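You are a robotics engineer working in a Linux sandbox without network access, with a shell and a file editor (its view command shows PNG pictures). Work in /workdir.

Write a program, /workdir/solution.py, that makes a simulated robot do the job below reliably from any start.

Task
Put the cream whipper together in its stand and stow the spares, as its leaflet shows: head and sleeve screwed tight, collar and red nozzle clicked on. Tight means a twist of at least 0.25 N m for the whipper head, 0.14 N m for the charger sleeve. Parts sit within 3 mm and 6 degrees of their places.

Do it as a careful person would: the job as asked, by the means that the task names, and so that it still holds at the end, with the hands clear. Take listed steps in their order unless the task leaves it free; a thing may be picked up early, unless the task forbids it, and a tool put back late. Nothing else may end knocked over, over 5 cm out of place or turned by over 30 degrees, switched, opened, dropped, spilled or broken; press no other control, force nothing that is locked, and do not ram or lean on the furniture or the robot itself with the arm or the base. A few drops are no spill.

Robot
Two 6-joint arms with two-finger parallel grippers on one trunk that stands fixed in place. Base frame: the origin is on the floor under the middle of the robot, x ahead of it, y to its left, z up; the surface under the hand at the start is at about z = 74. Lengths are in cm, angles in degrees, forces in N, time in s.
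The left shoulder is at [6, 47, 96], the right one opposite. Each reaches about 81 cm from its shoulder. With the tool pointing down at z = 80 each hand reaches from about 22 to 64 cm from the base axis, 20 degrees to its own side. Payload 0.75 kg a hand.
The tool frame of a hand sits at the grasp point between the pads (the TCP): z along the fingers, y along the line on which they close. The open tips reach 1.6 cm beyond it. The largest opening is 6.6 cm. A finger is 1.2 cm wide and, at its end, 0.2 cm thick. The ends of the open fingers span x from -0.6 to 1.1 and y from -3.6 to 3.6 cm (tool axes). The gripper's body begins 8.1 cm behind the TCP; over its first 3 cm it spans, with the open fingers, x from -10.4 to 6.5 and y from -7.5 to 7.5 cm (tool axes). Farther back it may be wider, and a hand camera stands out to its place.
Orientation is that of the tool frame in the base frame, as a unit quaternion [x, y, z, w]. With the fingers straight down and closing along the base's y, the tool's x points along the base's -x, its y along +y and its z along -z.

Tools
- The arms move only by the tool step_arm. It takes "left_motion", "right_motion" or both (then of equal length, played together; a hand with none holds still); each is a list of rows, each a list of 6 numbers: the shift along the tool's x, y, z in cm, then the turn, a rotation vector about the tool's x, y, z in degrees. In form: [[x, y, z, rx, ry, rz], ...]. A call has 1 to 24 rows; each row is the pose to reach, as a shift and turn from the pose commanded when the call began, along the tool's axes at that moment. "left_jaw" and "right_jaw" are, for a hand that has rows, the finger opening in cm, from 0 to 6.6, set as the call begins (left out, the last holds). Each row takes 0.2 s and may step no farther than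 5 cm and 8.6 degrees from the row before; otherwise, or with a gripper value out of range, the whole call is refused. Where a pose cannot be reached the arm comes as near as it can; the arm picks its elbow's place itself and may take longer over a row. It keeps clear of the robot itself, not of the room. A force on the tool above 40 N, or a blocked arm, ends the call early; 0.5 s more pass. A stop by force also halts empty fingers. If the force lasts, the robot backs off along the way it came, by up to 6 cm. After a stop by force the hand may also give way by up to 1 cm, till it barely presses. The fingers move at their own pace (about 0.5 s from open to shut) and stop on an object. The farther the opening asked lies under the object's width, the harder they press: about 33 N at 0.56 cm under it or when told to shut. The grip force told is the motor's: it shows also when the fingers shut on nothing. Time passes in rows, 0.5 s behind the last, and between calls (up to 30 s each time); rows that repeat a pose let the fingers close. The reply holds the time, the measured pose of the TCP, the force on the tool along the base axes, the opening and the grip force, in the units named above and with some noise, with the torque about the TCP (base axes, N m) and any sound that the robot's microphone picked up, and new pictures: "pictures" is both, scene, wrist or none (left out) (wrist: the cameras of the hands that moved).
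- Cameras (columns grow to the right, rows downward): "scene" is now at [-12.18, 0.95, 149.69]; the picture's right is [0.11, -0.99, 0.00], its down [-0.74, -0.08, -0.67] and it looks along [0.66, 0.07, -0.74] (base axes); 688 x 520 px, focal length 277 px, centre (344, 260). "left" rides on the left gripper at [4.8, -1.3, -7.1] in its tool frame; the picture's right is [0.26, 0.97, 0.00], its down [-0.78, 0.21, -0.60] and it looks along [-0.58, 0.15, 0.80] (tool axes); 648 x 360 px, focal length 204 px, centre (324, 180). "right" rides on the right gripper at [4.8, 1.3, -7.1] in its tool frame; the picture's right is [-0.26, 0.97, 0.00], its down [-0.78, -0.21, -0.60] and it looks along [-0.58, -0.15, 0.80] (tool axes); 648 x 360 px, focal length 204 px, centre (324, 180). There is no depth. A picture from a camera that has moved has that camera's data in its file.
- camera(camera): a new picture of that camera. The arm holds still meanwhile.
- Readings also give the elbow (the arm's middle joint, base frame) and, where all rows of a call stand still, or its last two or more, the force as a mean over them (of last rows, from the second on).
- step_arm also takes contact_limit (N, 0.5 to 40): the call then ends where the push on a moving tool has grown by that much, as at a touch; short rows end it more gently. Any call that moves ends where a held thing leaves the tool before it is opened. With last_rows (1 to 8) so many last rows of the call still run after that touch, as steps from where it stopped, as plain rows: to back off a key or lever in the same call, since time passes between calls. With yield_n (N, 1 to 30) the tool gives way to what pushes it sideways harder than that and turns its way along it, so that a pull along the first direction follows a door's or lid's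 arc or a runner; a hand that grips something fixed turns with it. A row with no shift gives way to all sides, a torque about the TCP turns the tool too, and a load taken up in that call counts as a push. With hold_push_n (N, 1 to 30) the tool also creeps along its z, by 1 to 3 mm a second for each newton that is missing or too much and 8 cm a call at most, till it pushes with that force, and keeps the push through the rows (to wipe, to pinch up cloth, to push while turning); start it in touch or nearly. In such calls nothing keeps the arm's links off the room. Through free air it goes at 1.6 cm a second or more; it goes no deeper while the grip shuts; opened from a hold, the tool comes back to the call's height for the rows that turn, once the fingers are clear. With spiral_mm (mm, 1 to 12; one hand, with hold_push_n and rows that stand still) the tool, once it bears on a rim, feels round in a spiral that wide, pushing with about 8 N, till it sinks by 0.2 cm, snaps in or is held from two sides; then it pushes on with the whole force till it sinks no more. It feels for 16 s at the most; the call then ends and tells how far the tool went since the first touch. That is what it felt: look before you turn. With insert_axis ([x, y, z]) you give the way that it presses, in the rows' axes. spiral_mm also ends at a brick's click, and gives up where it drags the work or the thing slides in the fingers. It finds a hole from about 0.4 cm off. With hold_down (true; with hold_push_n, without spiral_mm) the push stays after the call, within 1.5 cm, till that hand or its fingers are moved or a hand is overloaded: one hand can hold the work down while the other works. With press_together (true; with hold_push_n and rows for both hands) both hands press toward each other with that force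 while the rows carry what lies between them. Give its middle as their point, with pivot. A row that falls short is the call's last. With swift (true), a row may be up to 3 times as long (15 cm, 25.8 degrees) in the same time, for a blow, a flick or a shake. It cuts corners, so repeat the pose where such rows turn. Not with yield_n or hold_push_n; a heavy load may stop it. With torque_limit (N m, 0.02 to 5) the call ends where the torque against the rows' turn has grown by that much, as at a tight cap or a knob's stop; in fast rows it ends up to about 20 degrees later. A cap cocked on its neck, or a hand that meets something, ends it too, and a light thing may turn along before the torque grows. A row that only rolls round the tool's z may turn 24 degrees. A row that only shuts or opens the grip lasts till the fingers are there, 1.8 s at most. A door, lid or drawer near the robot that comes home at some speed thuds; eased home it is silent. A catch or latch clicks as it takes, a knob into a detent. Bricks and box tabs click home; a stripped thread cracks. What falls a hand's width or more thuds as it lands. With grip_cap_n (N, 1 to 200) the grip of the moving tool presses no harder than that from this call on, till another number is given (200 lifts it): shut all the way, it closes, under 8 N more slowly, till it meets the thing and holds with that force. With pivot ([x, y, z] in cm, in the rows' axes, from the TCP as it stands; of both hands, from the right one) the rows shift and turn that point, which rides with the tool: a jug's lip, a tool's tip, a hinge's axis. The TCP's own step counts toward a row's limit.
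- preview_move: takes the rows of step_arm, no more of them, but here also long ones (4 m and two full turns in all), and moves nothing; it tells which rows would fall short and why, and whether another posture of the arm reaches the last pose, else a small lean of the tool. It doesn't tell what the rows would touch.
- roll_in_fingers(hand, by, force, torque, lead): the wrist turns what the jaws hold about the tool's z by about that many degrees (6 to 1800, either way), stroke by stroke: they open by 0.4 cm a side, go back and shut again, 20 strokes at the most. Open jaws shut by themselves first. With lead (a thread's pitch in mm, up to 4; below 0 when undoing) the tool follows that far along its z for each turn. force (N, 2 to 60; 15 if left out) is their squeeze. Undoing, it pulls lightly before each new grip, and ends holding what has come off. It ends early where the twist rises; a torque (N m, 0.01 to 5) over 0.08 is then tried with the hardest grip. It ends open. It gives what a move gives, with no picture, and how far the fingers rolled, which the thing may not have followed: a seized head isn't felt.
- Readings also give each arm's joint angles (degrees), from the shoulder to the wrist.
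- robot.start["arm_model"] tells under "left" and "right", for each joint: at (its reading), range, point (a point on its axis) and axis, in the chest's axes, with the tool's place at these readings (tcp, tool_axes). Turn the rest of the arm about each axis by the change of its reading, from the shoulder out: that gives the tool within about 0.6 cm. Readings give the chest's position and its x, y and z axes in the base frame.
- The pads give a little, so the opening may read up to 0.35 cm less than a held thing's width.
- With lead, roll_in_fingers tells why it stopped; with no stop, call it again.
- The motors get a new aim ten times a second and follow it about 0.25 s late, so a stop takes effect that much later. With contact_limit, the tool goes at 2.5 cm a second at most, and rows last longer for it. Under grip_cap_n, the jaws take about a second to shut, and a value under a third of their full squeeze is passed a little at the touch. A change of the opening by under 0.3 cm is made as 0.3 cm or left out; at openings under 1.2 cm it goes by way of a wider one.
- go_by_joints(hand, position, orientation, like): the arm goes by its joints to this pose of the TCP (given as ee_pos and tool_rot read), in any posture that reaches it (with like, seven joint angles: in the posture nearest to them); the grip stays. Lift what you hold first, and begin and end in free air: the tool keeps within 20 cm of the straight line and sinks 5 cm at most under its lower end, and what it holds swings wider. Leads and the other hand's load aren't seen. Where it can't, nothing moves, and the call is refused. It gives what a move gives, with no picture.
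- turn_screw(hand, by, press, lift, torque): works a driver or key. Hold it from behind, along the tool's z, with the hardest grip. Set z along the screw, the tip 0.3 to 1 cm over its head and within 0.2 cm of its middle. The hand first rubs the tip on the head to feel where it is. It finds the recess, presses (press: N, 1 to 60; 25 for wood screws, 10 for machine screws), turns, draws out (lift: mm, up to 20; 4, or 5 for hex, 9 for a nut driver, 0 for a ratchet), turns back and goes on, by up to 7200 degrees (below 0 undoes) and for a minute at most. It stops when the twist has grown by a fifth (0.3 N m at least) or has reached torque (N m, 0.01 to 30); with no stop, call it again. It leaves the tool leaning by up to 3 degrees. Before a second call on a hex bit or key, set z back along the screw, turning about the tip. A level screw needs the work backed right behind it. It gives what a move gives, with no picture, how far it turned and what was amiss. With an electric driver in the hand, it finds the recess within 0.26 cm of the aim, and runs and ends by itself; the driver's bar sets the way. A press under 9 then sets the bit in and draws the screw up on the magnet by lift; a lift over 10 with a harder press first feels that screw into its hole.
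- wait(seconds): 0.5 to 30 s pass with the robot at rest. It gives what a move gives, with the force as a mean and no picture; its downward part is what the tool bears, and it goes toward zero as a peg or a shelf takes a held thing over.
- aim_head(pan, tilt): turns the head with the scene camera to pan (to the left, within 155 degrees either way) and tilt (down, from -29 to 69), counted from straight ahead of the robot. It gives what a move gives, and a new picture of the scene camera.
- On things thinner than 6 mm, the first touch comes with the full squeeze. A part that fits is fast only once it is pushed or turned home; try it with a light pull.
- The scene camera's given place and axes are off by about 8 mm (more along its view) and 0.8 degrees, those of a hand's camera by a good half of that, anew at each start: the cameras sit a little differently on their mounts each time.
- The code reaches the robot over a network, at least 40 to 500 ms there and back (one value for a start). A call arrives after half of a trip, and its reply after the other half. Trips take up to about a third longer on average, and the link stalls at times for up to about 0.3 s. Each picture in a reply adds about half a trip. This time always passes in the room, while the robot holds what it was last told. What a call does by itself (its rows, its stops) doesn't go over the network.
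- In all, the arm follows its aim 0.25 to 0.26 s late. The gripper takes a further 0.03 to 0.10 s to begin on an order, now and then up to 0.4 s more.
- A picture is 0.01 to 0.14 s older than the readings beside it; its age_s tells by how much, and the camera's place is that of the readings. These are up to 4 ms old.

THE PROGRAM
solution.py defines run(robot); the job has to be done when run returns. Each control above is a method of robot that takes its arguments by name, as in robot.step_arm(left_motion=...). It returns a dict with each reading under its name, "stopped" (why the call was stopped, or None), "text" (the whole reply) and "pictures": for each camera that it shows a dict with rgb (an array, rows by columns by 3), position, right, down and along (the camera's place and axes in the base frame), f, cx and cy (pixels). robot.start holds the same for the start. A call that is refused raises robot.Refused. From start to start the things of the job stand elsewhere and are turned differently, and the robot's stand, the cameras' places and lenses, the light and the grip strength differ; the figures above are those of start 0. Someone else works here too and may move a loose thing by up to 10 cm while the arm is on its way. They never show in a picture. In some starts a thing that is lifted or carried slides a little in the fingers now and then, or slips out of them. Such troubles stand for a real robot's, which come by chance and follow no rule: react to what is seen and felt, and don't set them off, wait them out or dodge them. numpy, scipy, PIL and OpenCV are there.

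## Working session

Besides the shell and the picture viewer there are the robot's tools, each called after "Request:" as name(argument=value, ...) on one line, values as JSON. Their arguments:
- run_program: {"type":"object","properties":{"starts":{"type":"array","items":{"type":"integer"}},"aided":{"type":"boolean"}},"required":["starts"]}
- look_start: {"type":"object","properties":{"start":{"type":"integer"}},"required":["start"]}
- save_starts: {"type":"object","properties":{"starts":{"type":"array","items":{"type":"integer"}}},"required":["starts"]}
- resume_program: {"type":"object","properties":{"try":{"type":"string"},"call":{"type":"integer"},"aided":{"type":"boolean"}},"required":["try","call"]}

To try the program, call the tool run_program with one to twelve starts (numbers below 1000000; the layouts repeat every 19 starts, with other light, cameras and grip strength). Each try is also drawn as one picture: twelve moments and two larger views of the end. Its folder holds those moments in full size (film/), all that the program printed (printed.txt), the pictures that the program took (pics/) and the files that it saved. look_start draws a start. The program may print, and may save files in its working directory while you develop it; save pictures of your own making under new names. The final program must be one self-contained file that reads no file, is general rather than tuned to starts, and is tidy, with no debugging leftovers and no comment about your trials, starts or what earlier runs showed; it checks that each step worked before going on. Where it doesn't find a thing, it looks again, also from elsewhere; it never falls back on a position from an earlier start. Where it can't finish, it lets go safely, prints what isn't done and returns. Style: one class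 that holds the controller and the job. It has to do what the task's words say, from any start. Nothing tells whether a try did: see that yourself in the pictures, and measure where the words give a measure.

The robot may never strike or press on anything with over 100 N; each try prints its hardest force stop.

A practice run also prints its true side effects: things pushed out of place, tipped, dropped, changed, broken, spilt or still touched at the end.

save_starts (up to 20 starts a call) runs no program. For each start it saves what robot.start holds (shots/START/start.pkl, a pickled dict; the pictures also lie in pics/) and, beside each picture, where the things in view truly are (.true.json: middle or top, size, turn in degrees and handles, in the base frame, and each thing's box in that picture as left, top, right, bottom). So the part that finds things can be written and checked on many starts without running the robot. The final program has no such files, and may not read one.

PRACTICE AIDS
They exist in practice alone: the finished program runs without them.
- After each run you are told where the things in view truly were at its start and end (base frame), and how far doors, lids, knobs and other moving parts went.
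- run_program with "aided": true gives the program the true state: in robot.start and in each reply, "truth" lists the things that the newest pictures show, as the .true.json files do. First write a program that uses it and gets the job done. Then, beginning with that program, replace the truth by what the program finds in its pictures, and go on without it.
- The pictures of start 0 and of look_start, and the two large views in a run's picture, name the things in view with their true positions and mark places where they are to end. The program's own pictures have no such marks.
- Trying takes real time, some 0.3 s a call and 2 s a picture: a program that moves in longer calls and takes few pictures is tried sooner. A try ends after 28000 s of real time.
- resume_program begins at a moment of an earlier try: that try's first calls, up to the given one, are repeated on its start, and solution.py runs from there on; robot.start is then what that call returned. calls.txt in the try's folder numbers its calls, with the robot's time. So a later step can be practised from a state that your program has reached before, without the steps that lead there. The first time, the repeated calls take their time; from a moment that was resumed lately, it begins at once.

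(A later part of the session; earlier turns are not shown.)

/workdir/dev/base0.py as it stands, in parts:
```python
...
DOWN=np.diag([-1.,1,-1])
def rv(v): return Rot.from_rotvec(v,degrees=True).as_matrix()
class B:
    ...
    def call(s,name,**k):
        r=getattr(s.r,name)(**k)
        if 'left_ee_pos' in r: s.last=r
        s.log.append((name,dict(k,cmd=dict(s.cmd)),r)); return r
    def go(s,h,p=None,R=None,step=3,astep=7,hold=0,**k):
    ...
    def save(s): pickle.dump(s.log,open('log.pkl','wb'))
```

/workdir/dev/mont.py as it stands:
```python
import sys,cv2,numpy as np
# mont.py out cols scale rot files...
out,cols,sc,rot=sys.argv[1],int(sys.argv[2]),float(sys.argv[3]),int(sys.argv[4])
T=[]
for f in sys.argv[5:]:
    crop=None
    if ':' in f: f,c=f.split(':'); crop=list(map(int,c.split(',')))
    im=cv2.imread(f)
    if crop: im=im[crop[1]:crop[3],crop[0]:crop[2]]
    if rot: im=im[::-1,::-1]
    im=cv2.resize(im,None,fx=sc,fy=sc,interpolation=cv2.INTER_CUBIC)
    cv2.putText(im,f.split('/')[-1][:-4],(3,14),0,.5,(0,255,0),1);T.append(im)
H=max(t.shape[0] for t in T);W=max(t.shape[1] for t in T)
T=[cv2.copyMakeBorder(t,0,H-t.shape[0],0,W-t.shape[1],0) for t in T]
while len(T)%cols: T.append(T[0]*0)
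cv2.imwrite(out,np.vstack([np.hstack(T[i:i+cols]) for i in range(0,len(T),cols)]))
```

View /tmp/a.png

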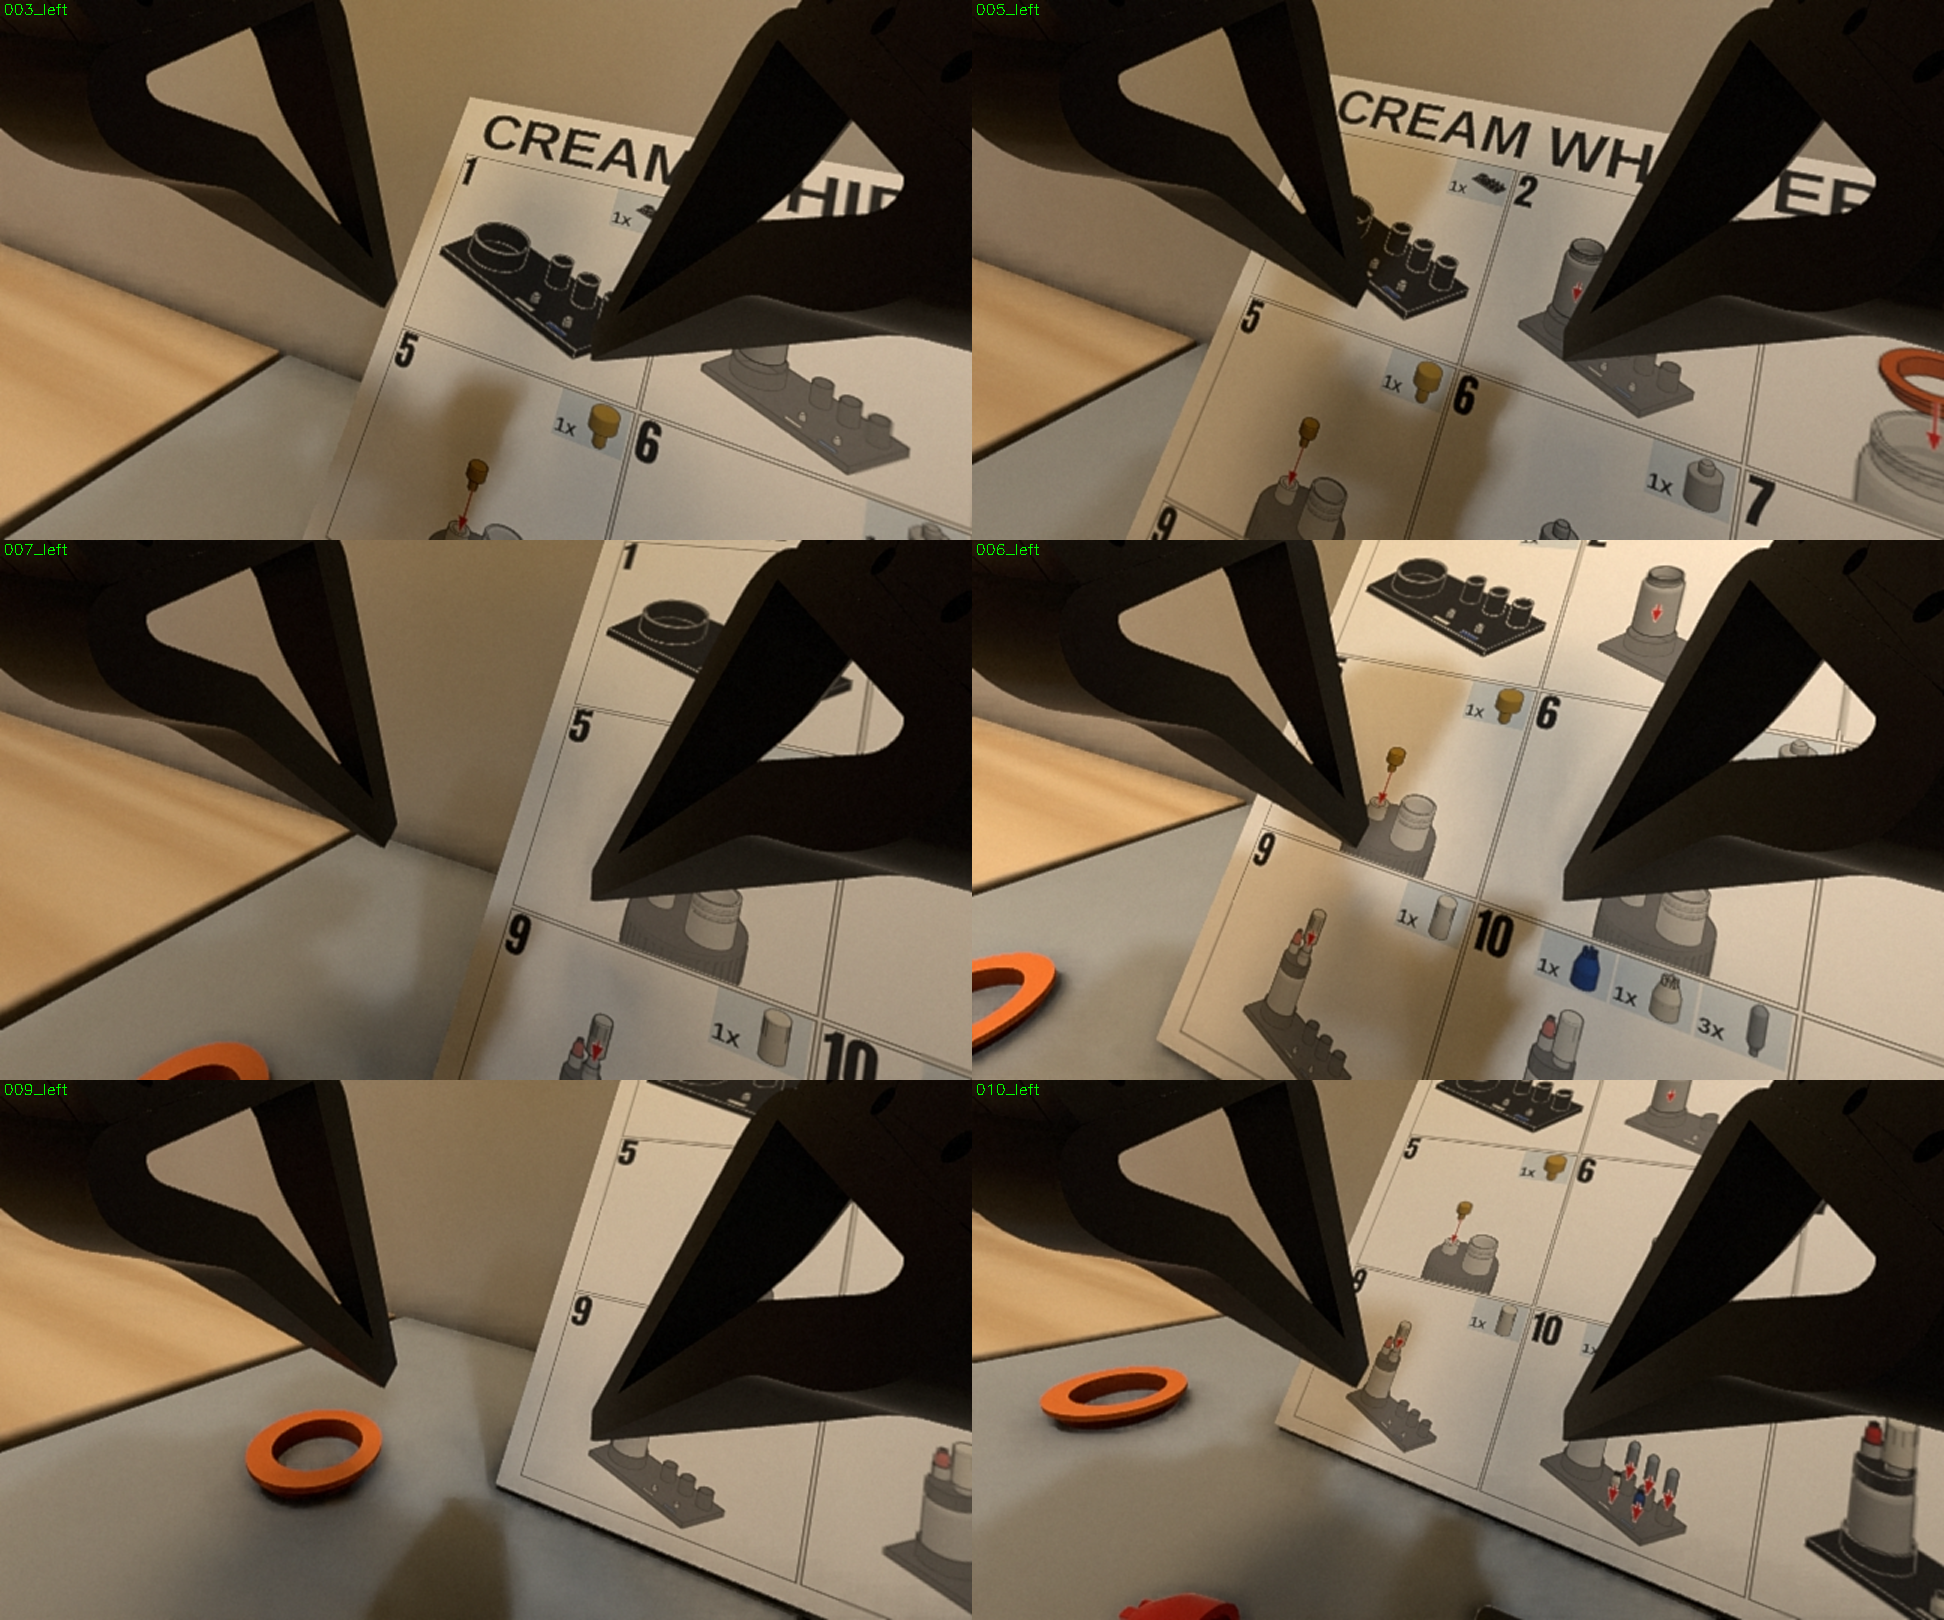

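```bash
cd /workdir/runs/003_start1/pics; python3 /workdir/dev/mont.py /tmp/a.png 2 2.5 1 016_right.png:200,0,580,300 019_right.png:200,0,580,300 021_right.png:200,60,580,360 018_right.png:200,0,580,300
```

```text
(no output)
```

View /tmp/a.png

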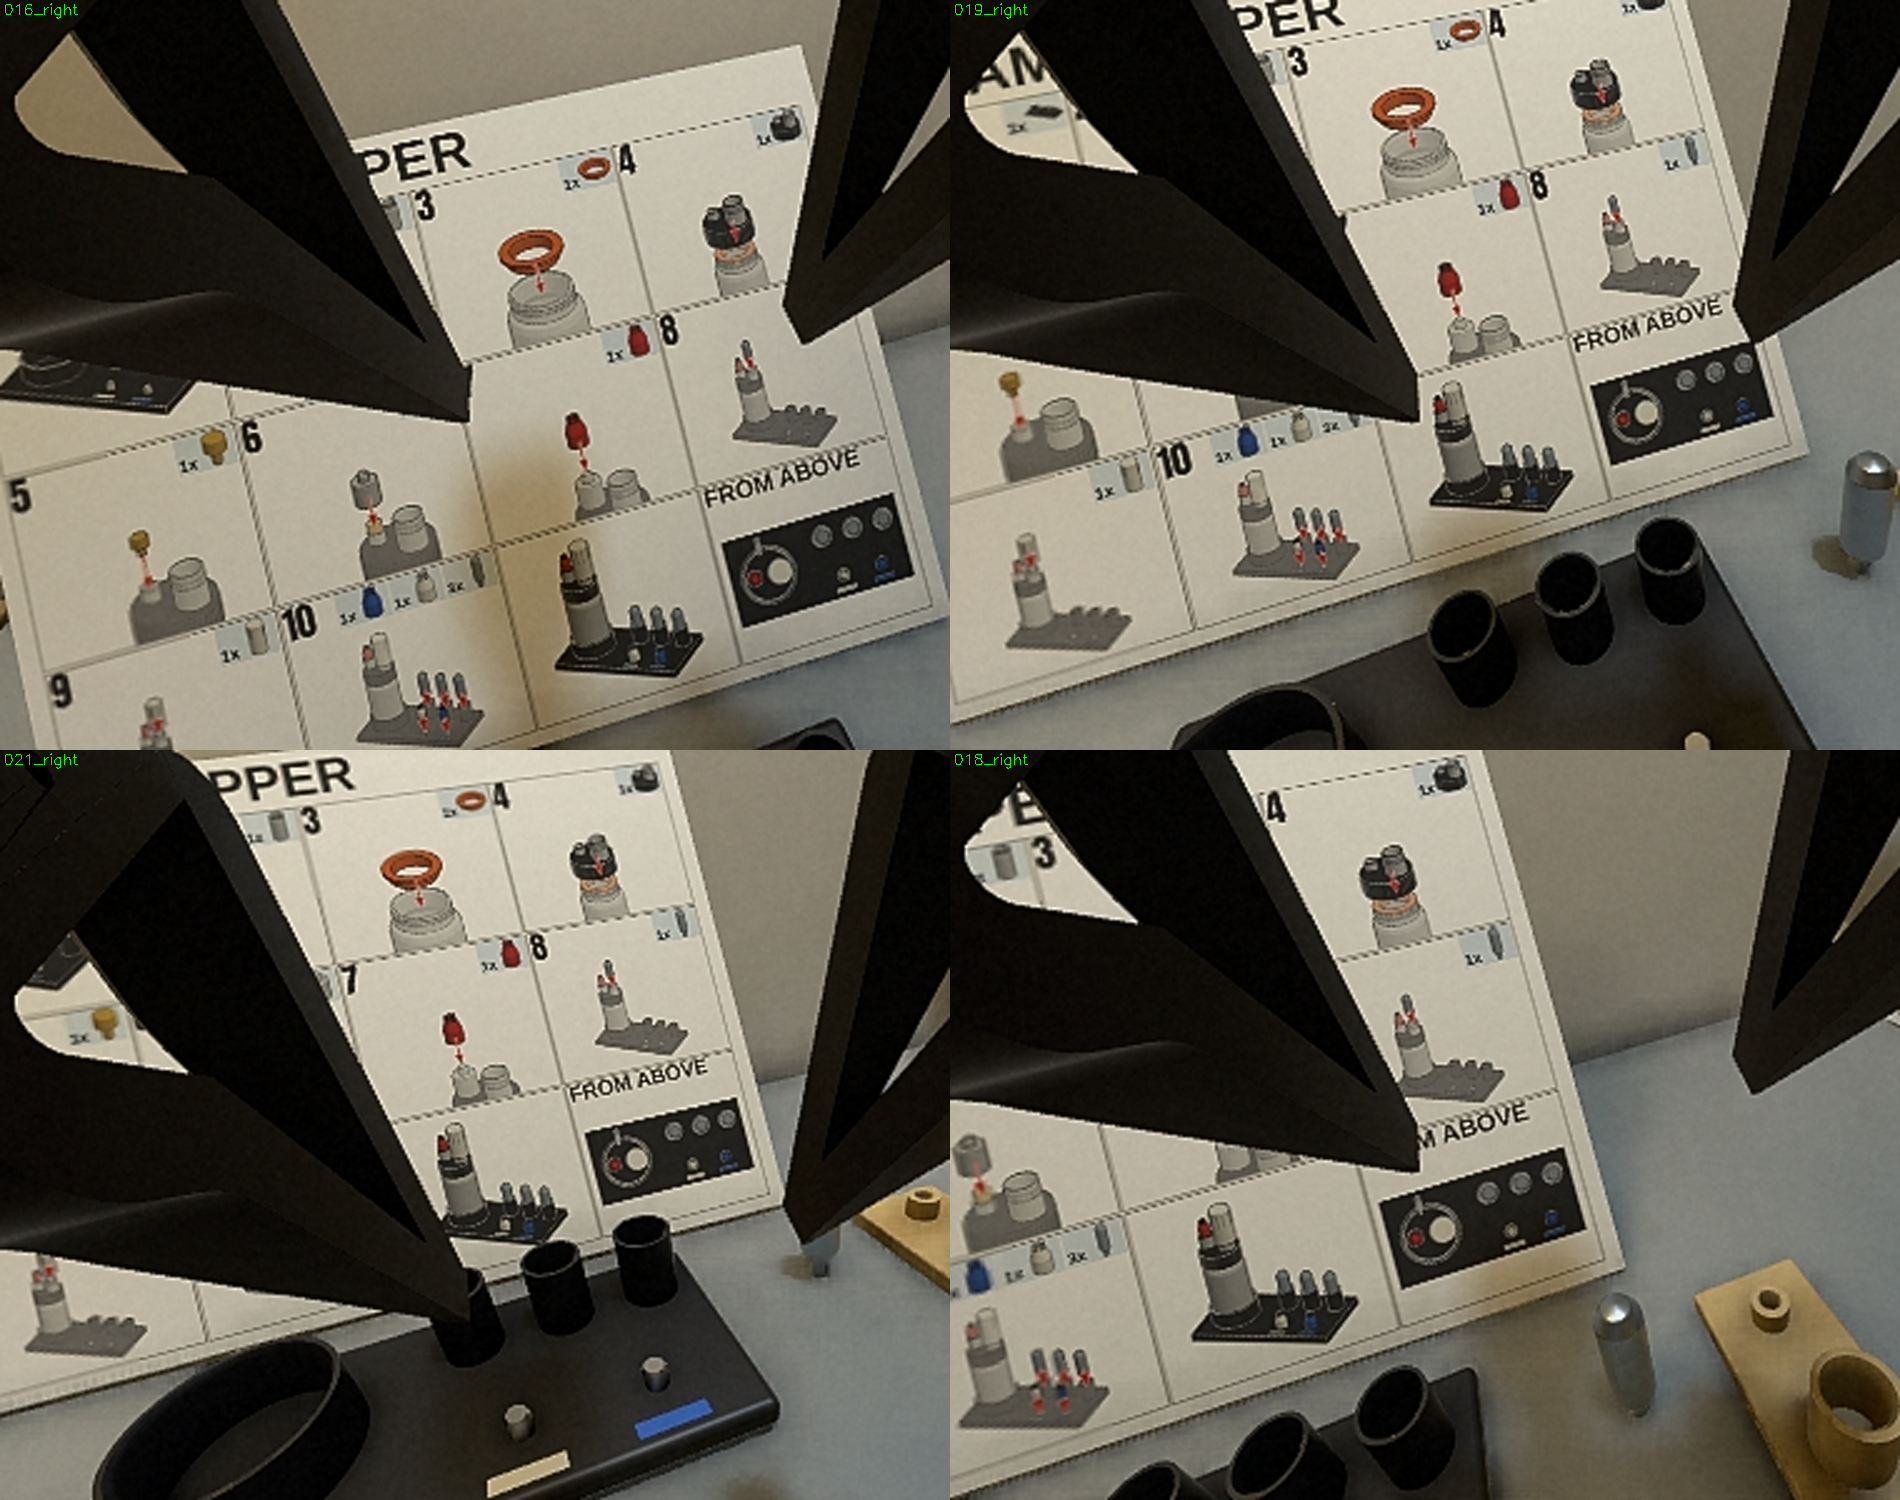

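```bash
cd /workdir; cat > dev/kin0.py <<'E'
SIDE={'left':-1,'right':1}
def Rz(a): c,s=np.cos(np.radians(a)),np.sin(np.radians(a)); return np.array([[c,-s,0],[s,c,0],[0,0,1]])
def Ry(a): c,s=np.cos(np.radians(a)),np.sin(np.radians(a)); return np.array([[c,0,s],[0,1,0],[-s,0,c]])
UP=np.array([5.955,0,30.]); L1=np.linalg.norm(UP); OFF=np.degrees(np.arctan2(UP[0],UP[2])); L2=30.; L3=19.98
def fk(h,q):
    s=SIDE[h]; R=Rz(s*q[0])@Ry(q[1]); p=np.array([6,-47*s,96.])+R@UP
    R=R@Ry(q[2]); p=p+R[:,2]*L2; R=R@Rz(s*q[3])@Ry(q[4])@Rz(s*q[5]); return p+R[:,2]*L3,R
def ik(h,p,R,like):
    s=SIDE[h]; w=np.array(p)-R[:,2]*L3-[6,-47*s,96.]; r=np.hypot(w[0],w[1]); d=np.linalg.norm(w)
    if d>L1+L2-.05: return None
    a=np.degrees(np.arctan2(w[1],w[0])); e=np.degrees(np.arctan2(r,w[2]))
    u=e-np.degrees(np.arccos((L1*L1+d*d-L2*L2)/(2*L1*d))); f=e+np.degrees(np.arccos((L2*L2+d*d-L1*L1)/(2*L2*d)))
    M=(Rz(a)@Ry(f)).T@R; best=None
    for sg in(1,-1):
        q=np.array([s*a,u-OFF,f-u+OFF,s*np.degrees(np.arctan2(sg*M[1,2],sg*M[0,2])),sg*np.degrees(np.arccos(np.clip(M[2,2],-1,1))),s*np.degrees(np.arctan2(sg*M[2,1],-sg*M[2,0]))])
        if best is None or np.abs(q-like).sum()<np.abs(best-like).sum(): best=q
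    return best
def joints(r,h): return np.delete(np.array(r[h+'_joint angles']),2)
def qread(r,h): return ik(h,r[h+'_ee_pos'],Rot.from_quat(r[h+'_tool_rot']).as_matrix(),joints(r,h))
E
cat dev/base0.py dev/kin0.py - > solution.py <<'E'
def run(robot):
    b=B(robot); h='left'
    b.go(h); b.go(h,[42,18,98]); q0=ik(h,*b.cmd[h],joints(b.last,h))
    seq=list(np.arange(0,1.6,.15))+list(np.arange(1.5,-1.6,-.15))+list(np.arange(-1.5,0.1,.15))+[0,0,3,3,0,0,-3,-3,0,0,1,0,-1,0]
    for d in seq:
        b.go(h,*fk(h,q0+d))
    b.call('wait',seconds=2); b.call('wait',seconds=5)
    for d in (3,0,-3,0):
        b.go(h,*fk(h,q0+d),step=.3); b.call('wait',seconds=1)
    b.save()
E
cat dev/base0.py dev/kin0.py > dev/lib0.py
```

```text
(no output)
```

Request:
run_program(starts=[1], aided=true)

```text
start 1: the program ran to its end; ended at 99 s after 69 calls; force stops 0; side effects: none; picture: runs/004_start1/film.png
truly, at the start (base frame, cm): whipper stand middle [50.0, 1.5, 76.3], turned -88.0 degrees; whipper flask middle [36.7, 13.1, 79.7], turned -156.0 degrees; neck seal middle [57.1, 32.2, 74.5], turned 169.0 degrees; valve pin middle [37.5, -7.9, 74.8], turned -145.0 degrees; white nozzle middle [42.1, 23.7, 75.1], turned -76.0 degrees; blue nozzle middle [35.0, 3.9, 75.1], turned 137.0 degrees; cream charger middle [36.3, -12.8, 77.2], turned -53.0 degrees; cream charger middle [52.0, -15.6, 77.2], turned 58.0 degrees; cream charger middle [41.7, -29.3, 77.2], turned 159.0 degrees; cream charger middle [30.3, -9.4, 77.2], turned 18.0 degrees; whipper head middle [32.9, 23.5, 76.6], turned 10.0 degrees; valve collar middle [41.1, 28.4, 75.0], turned 26.0 degrees; red nozzle middle [51.3, 19.8, 74.8], turned 93.0 degrees; charger sleeve middle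 [37.9, -2.3, 75.5], turned 39.0 degrees; charger block middle [44.0, -22.0, 76.0], turned -90.0 degrees; cacao liqueur bottle middle [44.0, -36.0, 82.0], turned -90.0 degrees
truly, at the end (base frame, cm): whipper stand middle [50.0, 1.5, 76.3], turned -88.0 degrees; whipper flask middle [36.7, 13.1, 79.7], turned -156.0 degrees; neck seal middle [57.1, 32.2, 74.5], turned 169.0 degrees; valve pin middle [37.5, -7.9, 74.8], turned -145.0 degrees; white nozzle middle [42.1, 23.7, 75.1], turned -76.0 degrees; blue nozzle middle [35.0, 3.9, 75.1], turned 137.0 degrees; cream charger middle [36.3, -12.8, 77.2], turned -53.0 degrees; cream charger middle [52.0, -15.6, 77.2], turned 58.0 degrees; cream charger middle [41.7, -29.3, 77.2], turned 159.0 degrees; cream charger middle [30.3, -9.4, 77.2], turned 18.0 degrees; whipper head middle [32.9, 23.5, 76.6], turned 10.0 degrees; valve collar middle [41.1, 28.4, 75.0], turned 26.0 degrees; red nozzle middle [51.3, 19.8, 74.8], turned 93.0 degrees; charger sleeve middle [37.9, -2.3, 75.5], turned 39.0 degrees; charger block middle [44.0, -22.0, 76.0], turned -90.0 degrees; cacao liqueur bottle middle [44.0, -36.0, 82.0], turned -90.0 degrees
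```

```bash
cd /workdir; python3 - <<'E'
import sys;sys.path.insert(0,'dev')
from lib0 import *
np.set_printoptions(precision=2,suppress=True,linewidth=200,floatmode='fixed',sign=' ')
L=pickle.load(open('/workdir/runs/004_start1/log.pkl','rb'));h='left'
q0=ik(h,*L[2][1]['cmd'][h],joints(L[2][2],h));print(q0)
for i,(n,k,r) in enumerate(L[1:]):
    if 3<i<45 and i%2: continue
    qc=ik(h,*k['cmd'][h],q0); q=qread(r,h)
    print(n[:4],'%5.2f'%(qc-q0)[0],q-q0,np.abs(q-joints(r,h)).max().round(2),np.array(r[h+'_force']),np.array(r[h+'_ft_torque']))
E
```

```text
[38.85 21.35 75.91 -0.00 82.74 38.85]
step  3.42 [ 3.38 -6.78  8.05  0.10  0.03  3.26] 0.07 [ 3.20 -1.10  1.00] [ 0.07  0.00 -0.02]
step  0.00 [ 0.20  0.29 -0.32  0.12  1.27  0.19] 0.06 [-8.60  6.00 -1.70] [ 0.00 -0.06  0.10]
step  0.00 [ 0.20  0.43 -0.50  0.12  1.31  0.19] 0.06 [-8.10  4.90 -2.60] [-0.06 -0.13  0.05]
step  0.15 [ 0.26  0.91 -0.87 -0.04  1.92  0.27] 0.14 [-7.00  7.00 -2.20] [-0.01 -0.11 -0.01]
step  0.30 [ 0.19  0.96 -0.97  0.44  2.02  0.14] 0.06 [-4.60  3.60 -0.90] [ 0.00 -0.13  0.01]
step  0.60 [ 0.25  1.30 -1.01  0.63  2.30  0.29] 0.15 [-0.10  1.40  1.00] [-0.01 -0.14 -0.03]
step  0.90 [ 0.48  1.46 -0.68  0.99  2.41  0.48] 0.05 [ 1.00  0.60  2.90] [-0.07 -0.06 -0.07]
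step  1.20 [ 0.70  1.73 -0.37  1.16  2.74  0.69] 0.06 [ 2.00 -0.20  3.20] [ 0.09  0.02 -0.07]
step  1.50 [ 1.28  1.84  0.29  1.37  2.87  1.23] 0.1 [ 1.40 -0.40  2.60] [ 0.06  0.07 -0.09]
step  1.35 [ 1.23  2.10  0.20  1.40  3.27  1.18] 0.11 [-4.20  3.40 -1.20] [ 0.03  0.02 -0.04]
step  1.05 [ 1.24  1.99  0.33  1.21  2.66  1.20] 0.1 [-5.20  3.70 -2.50] [-0.05  0.00  0.06]
step  0.75 [ 1.08  2.10  0.05  0.98  2.41  0.96] 0.14 [-3.20  1.00 -2.70] [ 0.03  0.10  0.10]
step  0.45 [ 0.78  2.09 -0.38  0.46  2.08  0.61] 0.06 [ 2.60 -2.20 -1.50] [ 0.03  0.14  0.05]
step  0.15 [ 0.54  2.07 -1.15  0.09  2.26  0.30] 0.14 [ 0.50 -0.40 -2.20] [ 0.03  0.08  0.07]
step -0.15 [ 0.15  1.79 -1.48  0.17  1.91 -0.21] 0.07 [-2.20  0.60 -3.90] [-0.11 -0.01  0.10]
step -0.45 [-0.05  1.59 -1.59 -0.32  1.43 -0.36] 0.07 [ 0.30 -1.30 -3.70] [-0.07  0.01  0.12]
step -0.75 [-0.42  1.40 -1.99 -0.63  1.09 -0.80] 0.07 [ 0.10 -1.30 -3.60] [-0.03  0.06  0.05]
step -1.05 [-0.67  1.03 -2.28 -0.93  0.81 -0.91] 0.14 [-0.40 -0.60 -4.70] [-0.11 -0.05  0.08]
step -1.35 [-0.95  0.93 -2.62 -1.26  0.64 -1.27] 0.18 [-0.30 -0.40 -4.70] [-0.09 -0.02  0.10]
step -1.50 [-1.28  0.73 -2.76 -1.44  0.54 -1.59] 0.16 [ 0.80 -1.70 -3.10] [ 0.00  0.10  0.04]
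step -1.20 [-1.32  0.62 -2.74 -1.24  0.32 -1.64] 0.11 [ 7.30 -5.70  1.30] [ 0.11  0.06 -0.02]
step -0.90 [-1.16  0.62 -2.37 -1.24  0.53 -1.49] 0.17 [ 6.50 -4.90  1.50] [ 0.07  0.00 -0.11]
step -0.60 [-0.98  0.64 -2.16 -0.51  1.05 -1.39] 0.06 [ 0.10 -0.10 -0.40] [ 0.01 -0.14 -0.07]
step -0.30 [-0.60  0.65 -1.90 -0.25  1.30 -0.92] 0.14 [ 1.60 -0.60  1.30] [-0.01 -0.12 -0.07]
step  0.00 [-0.36  0.58 -1.47  0.02  1.45 -0.59] 0.15 [ 0.10  1.10  2.10] [-0.03 -0.10 -0.09]
step  0.00 [-0.34  0.58 -1.46  0.02  1.45 -0.57] 0.15 [ 0.10  1.00  1.90] [-0.01 -0.10 -0.07]
step  0.00 [-0.34  0.58 -1.46  0.02  1.45 -0.57] 0.15 [ 0.70  1.00  1.90] [ 0.01 -0.14 -0.10]
step  3.00 [ 2.74  3.50  1.44  2.89  4.16  2.70] 0.1 [ 1.40 -0.20  2.20] [-0.05 -0.10 -0.12]
step  3.00 [ 2.74  3.60  1.43  2.88  4.25  2.70] 0.06 [ 0.70  0.20  2.50] [ 0.03 -0.13 -0.13]
step  0.00 [ 0.01  2.16 -1.20  0.23  2.24  0.10] 0.17 [ 0.80 -0.90 -4.30] [ 0.00  0.11  0.11]
step  0.00 [ 0.01  2.15 -1.26  0.17  2.06 -0.01] 0.07 [ 0.10 -0.80 -3.90] [-0.07 -0.01  0.09]
step -3.00 [-2.78 -0.93 -3.96 -2.82 -1.14 -3.09] 0.09 [ 0.50 -0.80 -4.00] [ 0.00  0.10  0.12]
step -3.00 [-2.76 -1.01 -3.85 -2.86 -1.42 -3.18] 0.09 [ 2.10 -1.80 -3.60] [ 0.02  0.15  0.08]
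step  0.00 [-0.01  0.19 -0.97 -0.20  1.08 -0.33] 0.12 [ 0.90  0.40  2.60] [-0.03 -0.09 -0.08]
step  0.00 [ 0.05  0.33 -0.94 -0.14  1.16 -0.28] 0.11 [ 1.10 -0.10  2.30] [-0.01 -0.09 -0.08]
step  1.00 [ 0.78  1.27 -0.15  1.07  2.32  0.88] 0.14 [ 1.10 -0.30  2.40] [ 0.03 -0.08 -0.12]
step  0.00 [ 0.39  1.26 -0.65  0.16  1.77  0.02] 0.04 [-1.60  2.00 -2.40] [ 0.03  0.11  0.01]
step -1.00 [-0.59  0.84 -1.35 -0.90  0.48 -0.72] 0.08 [ 0.40 -1.30 -3.10] [-0.04  0.14  0.11]
step  0.00 [-0.24  0.86 -1.18  0.05  1.31 -0.48] 0.06 [-0.30  0.90  0.20] [ 0.01 -0.09 -0.11]
wait  0.00 [-0.25  0.88 -1.20  0.11  1.56 -0.38] 0.08 [-0.90  1.80 -0.20] [-0.02 -0.14 -0.10]
wait  0.00 [-0.25  0.88 -1.20  0.11  1.56 -0.38] 0.08 [-1.60  1.60  0.70] [-0.03 -0.11 -0.11]
step  3.00 [ 2.71  3.35  1.46  2.87  4.30  2.56] 0.08 [ 1.60  0.50  2.80] [-0.03 -0.16 -0.11]
wait  3.00 [ 2.71  3.35  1.46  2.87  4.30  2.56] 0.08 [ 0.60  0.50  2.80] [-0.06 -0.13 -0.08]
step  0.00 [ 0.48  1.97 -0.97 -0.04  1.85  0.26] 0.11 [ 2.10 -2.10 -3.40] [ 0.06  0.07  0.14]
wait  0.00 [ 0.33  1.90 -0.99 -0.02  1.62  0.10] 0.06 [ 3.10 -4.50 -1.70] [ 0.10  0.05  0.10]
step -3.00 [-2.67 -0.98 -3.94 -2.64 -1.25 -3.11] 0.14 [ 0.70 -2.40 -2.60] [ 0.00  0.13  0.11]
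wait -3.00 [-2.71 -0.93 -4.15 -2.54 -1.16 -3.28] 0.14 [ 3.20 -3.20 -1.80] [ 0.01  0.12  0.07]
step  0.00 [-0.11  0.49 -1.56 -0.38  1.51  0.04] 0.2 [ 0.60  0.20  3.60] [ 0.03 -0.12 -0.12]
wait  0.00 [-0.16  0.59 -1.51 -0.07  1.56 -0.04] 0.12 [-1.20  0.70  2.50] [ 0.00 -0.13 -0.09]
```

```bash
cd /workdir; cat dev/lib0.py - > solution.py <<'E'
def run(robot):
    b=B(robot); h='left'; t0=time.time()
    b.go(h,[42,18,98])
    for i in range(6): b.go(h)
    for ax in range(3):
        for d in [.1]*12+[-.1]*20+[.1]*8:
            b.go(h,b.cmd[h][0]+np.eye(3)[ax]*d)
    print(time.time()-t0)
    b.save()
E
```

```text
(no output)
```

Request:
run_program(starts=[1])

```text
start 1: the program ran to its end; ended at 136 s after 127 calls; force stops 0; side effects: none; picture: runs/005_start1/film.png
truly, at the start (base frame, cm): whipper stand middle [50.0, 1.5, 76.3], turned -88.0 degrees; whipper flask middle [36.7, 13.1, 79.7], turned -156.0 degrees; neck seal middle [57.1, 32.2, 74.5], turned 169.0 degrees; valve pin middle [37.5, -7.9, 74.8], turned -145.0 degrees; white nozzle middle [42.1, 23.7, 75.1], turned -76.0 degrees; blue nozzle middle [35.0, 3.9, 75.1], turned 137.0 degrees; cream charger middle [36.3, -12.8, 77.2], turned -53.0 degrees; cream charger middle [52.0, -15.6, 77.2], turned 58.0 degrees; cream charger middle [41.7, -29.3, 77.2], turned 159.0 degrees; cream charger middle [30.3, -9.4, 77.2], turned 18.0 degrees; whipper head middle [32.9, 23.5, 76.6], turned 10.0 degrees; valve collar middle [41.1, 28.4, 75.0], turned 26.0 degrees; red nozzle middle [51.3, 19.8, 74.8], turned 93.0 degrees; charger sleeve middle [37.9, -2.3, 75.5], turned 39.0 degrees; charger block middle [44.0, -22.0, 76.0], turned -90.0 degrees; cacao liqueur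 bottle middle [44.0, -36.0, 82.0], turned -90.0 degrees
truly, at the end (base frame, cm): whipper stand middle [50.0, 1.5, 76.3], turned -88.0 degrees; whipper flask middle [36.7, 13.1, 79.7], turned -156.0 degrees; neck seal middle [57.1, 32.2, 74.5], turned 169.0 degrees; valve pin middle [37.5, -7.9, 74.8], turned -145.0 degrees; white nozzle middle [42.1, 23.7, 75.1], turned -76.0 degrees; blue nozzle middle [35.0, 3.9, 75.1], turned 137.0 degrees; cream charger middle [36.3, -12.8, 77.2], turned -53.0 degrees; cream charger middle [52.0, -15.6, 77.2], turned 58.0 degrees; cream charger middle [41.7, -29.3, 77.2], turned 159.0 degrees; cream charger middle [30.3, -9.4, 77.2], turned 18.0 degrees; whipper head middle [32.9, 23.5, 76.6], turned 10.0 degrees; valve collar middle [41.1, 28.4, 75.0], turned 26.0 degrees; red nozzle middle [51.3, 19.8, 74.8], turned 93.0 degrees; charger sleeve middle [37.9, -2.3, 75.5], turned 39.0 degrees; charger block middle [44.0, -22.0, 76.0], turned -90.0 degrees; cacao liqueur bottle middle [44.0, -36.0, 82.0], turned -90.0 degrees
68.9157829284668
```

```bash
cd /workdir; cat > dev/plot.py <<'E'
import numpy as np,cv2
C=[(0,0,220),(0,150,0),(220,0,0),(0,140,220),(200,0,200),(150,150,0),(0,0,0),(120,120,120)]
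def panel(series,title='',W=620,H=300,dots=False,eq=False):
    S=[(np.arange(len(s)),np.array(s,float)) if not isinstance(s,tuple) else (np.array(s[0],float),np.array(s[1],float)) for s in series]
    x0,x1=min(np.nanmin(s[0]) for s in S),max(np.nanmax(s[0]) for s in S);y0,y1=min(np.nanmin(s[1]) for s in S),max(np.nanmax(s[1]) for s in S)
    x1+=1e-9;y1+=1e-9
    if eq:
        k=max((x1-x0)/(W-70),(y1-y0)/(H-50));x1=x0+k*(W-70);y1=y0+k*(H-50)
    im=np.full((H,W,3),255,np.uint8)
    f=lambda x,y:(int(55+(x-x0)/(x1-x0)*(W-70)),int(H-25-(y-y0)/(y1-y0)*(H-50)))
    def ticks(a,b):
        st=10**np.floor(np.log10((b-a)/3));st*=1 if (b-a)/st<9 else 2 if (b-a)/st<18 else 5
        return np.arange(np.ceil(a/st),np.floor(b/st)+1)*st
    for t in ticks(x0,x1): cv2.line(im,f(t,y0),f(t,y1),(225,)*3);cv2.putText(im,'%g'%t,(f(t,y0)[0]-10,H-8),0,.4,(0,0,0))
    for t in ticks(y0,y1): cv2.line(im,f(x0,t),f(x1,t),(225,)*3);cv2.putText(im,'%g'%round(t,6),(2,f(x0,t)[1]+4),0,.4,(0,0,0))
    for i,s in enumerate(S):
        P=[f(*p) for p in zip(*s) if np.isfinite(p).all()]
        if not dots: cv2.polylines(im,[np.array(P)],False,C[i%8],1,cv2.LINE_AA)
        for p in P: cv2.circle(im,p,2 if len(P)<400 else 1,C[i%8],-1)
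    cv2.putText(im,title,(60,15),0,.5,(0,0,0));return im
def grid(T,cols,out='/tmp/a.png'):
    H=max(t.shape[0] for t in T);W=max(t.shape[1] for t in T)
    T=[cv2.copyMakeBorder(t,0,H-t.shape[0],0,W-t.shape[1],0) for t in T]
    while len(T)%cols: T.append(T[0]*0)
    cv2.imwrite(out,np.vstack([np.hstack(T[i:i+cols]) for i in range(0,len(T),cols)]))
E
cat runs/005_start1/printed.txt; python3 - <<'E'
import sys;sys.path.insert(0,'dev')
from lib0 import *;from plot import *
L=pickle.load(open('/workdir/runs/005_start1/log.pkl','rb'))[1:];h='left'
C_=np.array([k['cmd'][h][0] for n,k,r in L]);P=np.array([r[h+'_ee_pos'] for n,k,r in L])
Q=np.array([joints(r,h) for n,k,r in L]);QC=np.array([ik(h,*k['cmd'][h],Q[0]) for n,k,r in L]);QR=np.array([qread(r,h) for n,k,r in L])
grid([panel([C_[:,i],P[:,i]],'xyz'[i]) for i in range(3)]+[panel([QC[:,i],Q[:,i],QR[:,i]],f'j{i+1}') for i in range(6)],3)
E
```

```text
68.9157829284668
```

View /tmp/a.png

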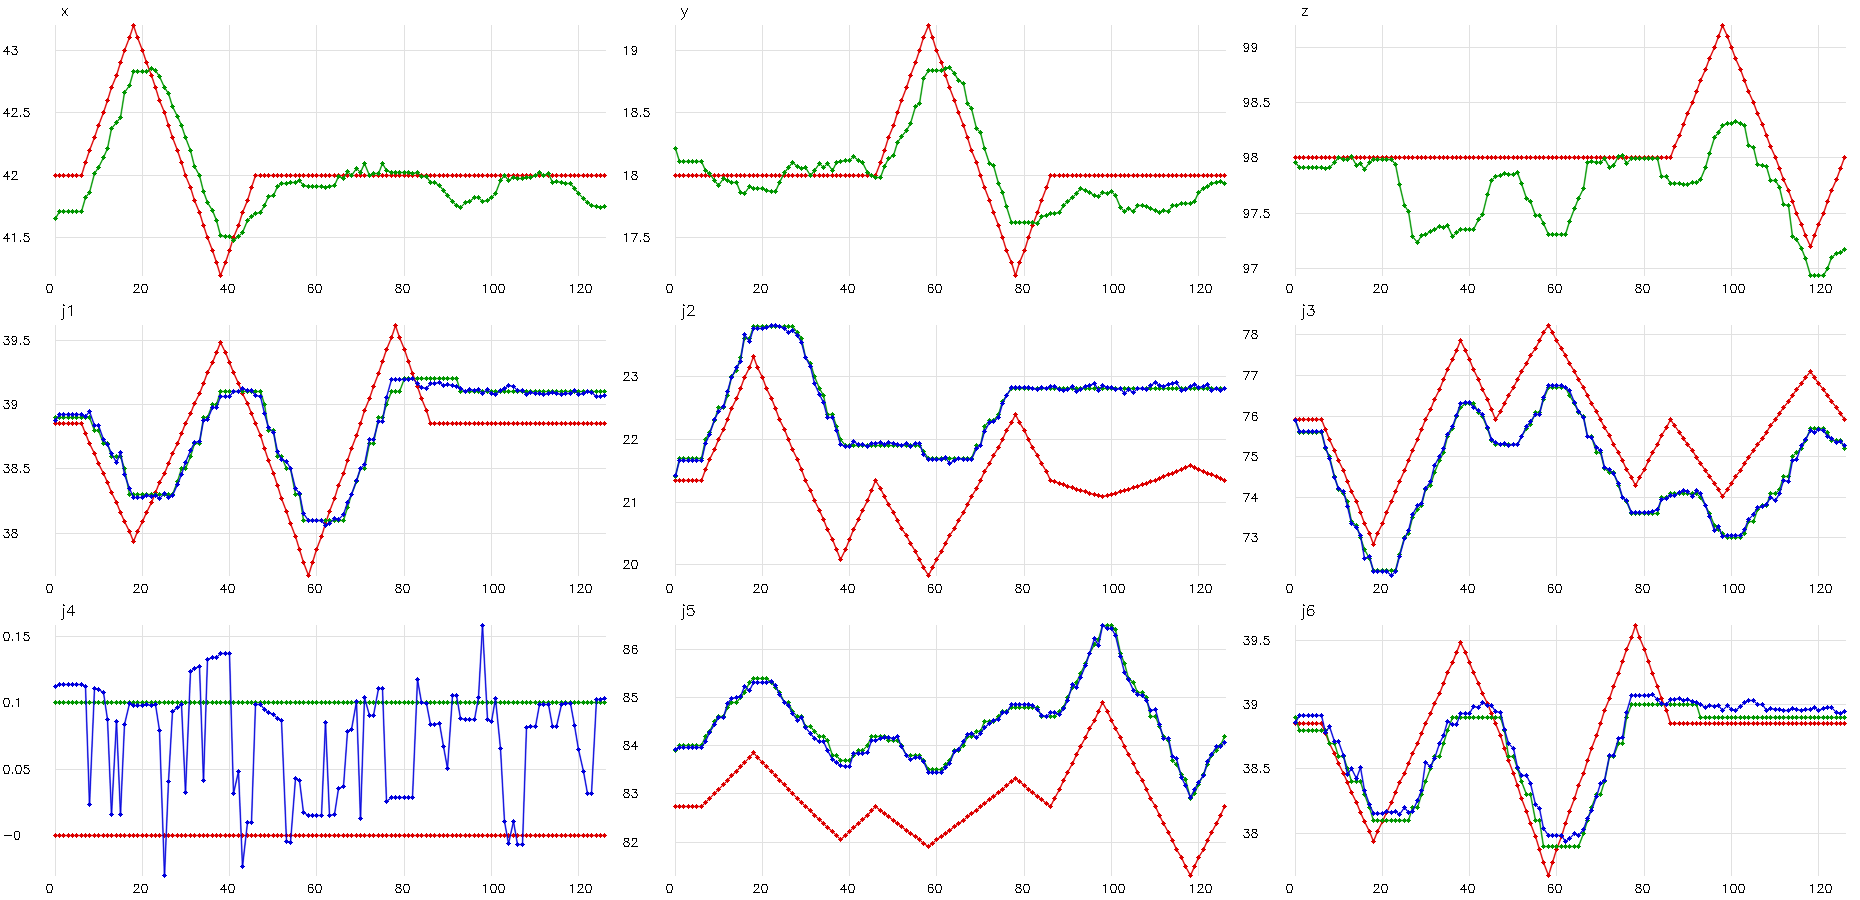

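```bash
cd /workdir; cat >> dev/kin0.py <<'E'
def jac(h,q):
    p,R=fk(h,q);J=np.zeros((6,6))
    for i in range(6):
        p2,R2=fk(h,q+np.eye(6)[i]*.01);J[:3,i]=(p2-p)/100/np.radians(.01);J[3:,i]=Rot.from_matrix(R2@R.T).as_rotvec()/np.radians(.01)
    return J
E
cat dev/base0.py dev/kin0.py > dev/lib0.py
python3 - <<'E'
import sys;sys.path.insert(0,'dev')
from lib0 import *;from plot import *
T=[]
for f in ('004','005'):
    L=pickle.load(open(f'/workdir/runs/{f}_start1/log.pkl','rb'));h='left'
    p=np.array(L[0][2][h+'_ee_pos']);R=np.array(L[0][2]['arm_model'][h]['tool_axes']).T;QC=[];Q=[];TAU=[]
    for n,k,r in L[1:]:
        if n=='step_arm': row=np.array(k[h+'_motion'][-1]);p=p+R@row[:3];R=R@rv(row[3:])
        q=qread(r,h);Q.append(q);QC.append(ik(h,p,R,q));TAU.append(-jac(h,q).T@np.r_[r[h+'_force'],r[h+'_ft_torque']])
    E=np.array(QC)-Q;TAU=np.array(TAU)
    for i in range(6):
        c=np.polyfit(E[:,i],TAU[:,i],1);print(i+1,'kp Nm/rad',round(np.degrees(c[0]),1),'zero',round(-c[1]/c[0],2),'res',np.std(TAU[:,i]-np.polyval(c,E[:,i])).round(3))
        T.append(panel([(E[:,i],TAU[:,i])],f'j{i+1}',dots=True,W=500,H=220))
grid(T,3)
E
cat dev/lib0.py - > solution.py <<'E'
def run(robot):
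    b=B(robot); rng=np.random.default_rng(1); t0=time.time()
    b.go('right',[28,-42,108]); 
    for h,s in(('left',1),('right',-1)):
        n=0; q=joints(b.last,h)
        while n<22:
            p=np.array([rng.uniform(28,54),s*rng.uniform(-2,40 if s>0 else 22),rng.uniform(93,104) if s>0 else rng.uniform(96,106)])
            az=np.degrees(np.arctan2(p[1]-47*s,p[0]-6))
            R=Rz(az+rng.uniform(-70,70))@Ry(-rng.uniform(0,45))@DOWN@Rz(rng.uniform(-150,150))
            t=ik(h,p,R,np.array([0,0,0,0,80,0]))
            if t is None or t[2]<35 or t[4]<20 or t[4]>115 or abs(t[5])>160 or t[1]<-50: continue
            m=int(np.abs(t-q).max()/30)+1
            for i in range(m):
                pp,RR=fk(h,q+(t-q)*(i+1)/m); pp[2]=max(pp[2],min(p[2],96))
                r=b.go(h,pp,RR,step=4.5,astep=8,**({'pictures':'wrist','hold':1} if i==m-1 else {}))
                if 'short' in r['text']: print(r['text']); b.save(); return
            q=t;n+=1
        p=[28,42*s,108];t=ik(h,p,DOWN,np.array([0,0,0,0,80,0]))
        for i in range(5):
            pp,RR=fk(h,q+(t-q)*(i+1)/5); pp[2]=max(pp[2],97); b.go(h,pp,RR)
    for pan,tilt in((0,52),(20,52),(-20,52)): b.call('aim_head',pan=pan,tilt=tilt)
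    print(time.time()-t0)
    b.save()
E
```

```text
1 kp Nm/rad 40.5 zero -0.01 res 0.224
2 kp Nm/rad 90.8 zero -0.1 res 0.635
3 kp Nm/rad 108.2 zero 0.02 res 0.981
4 kp Nm/rad 44.7 zero -0.09 res 0.162
5 kp Nm/rad 2.1 zero -1.01 res 0.69
6 kp Nm/rad 14.1 zero 0.05 res 0.054
1 kp Nm/rad 47.3 zero 0.07 res 0.207
2 kp Nm/rad -31.7 zero -1.01 res 0.754
3 kp Nm/rad 257.9 zero -0.07 res 0.991
4 kp Nm/rad -2.9 zero -0.55 res 0.163
5 kp Nm/rad -249.2 zero 0.1 res 1.343
6 kp Nm/rad 17.3 zero 0.01 res 0.026
```

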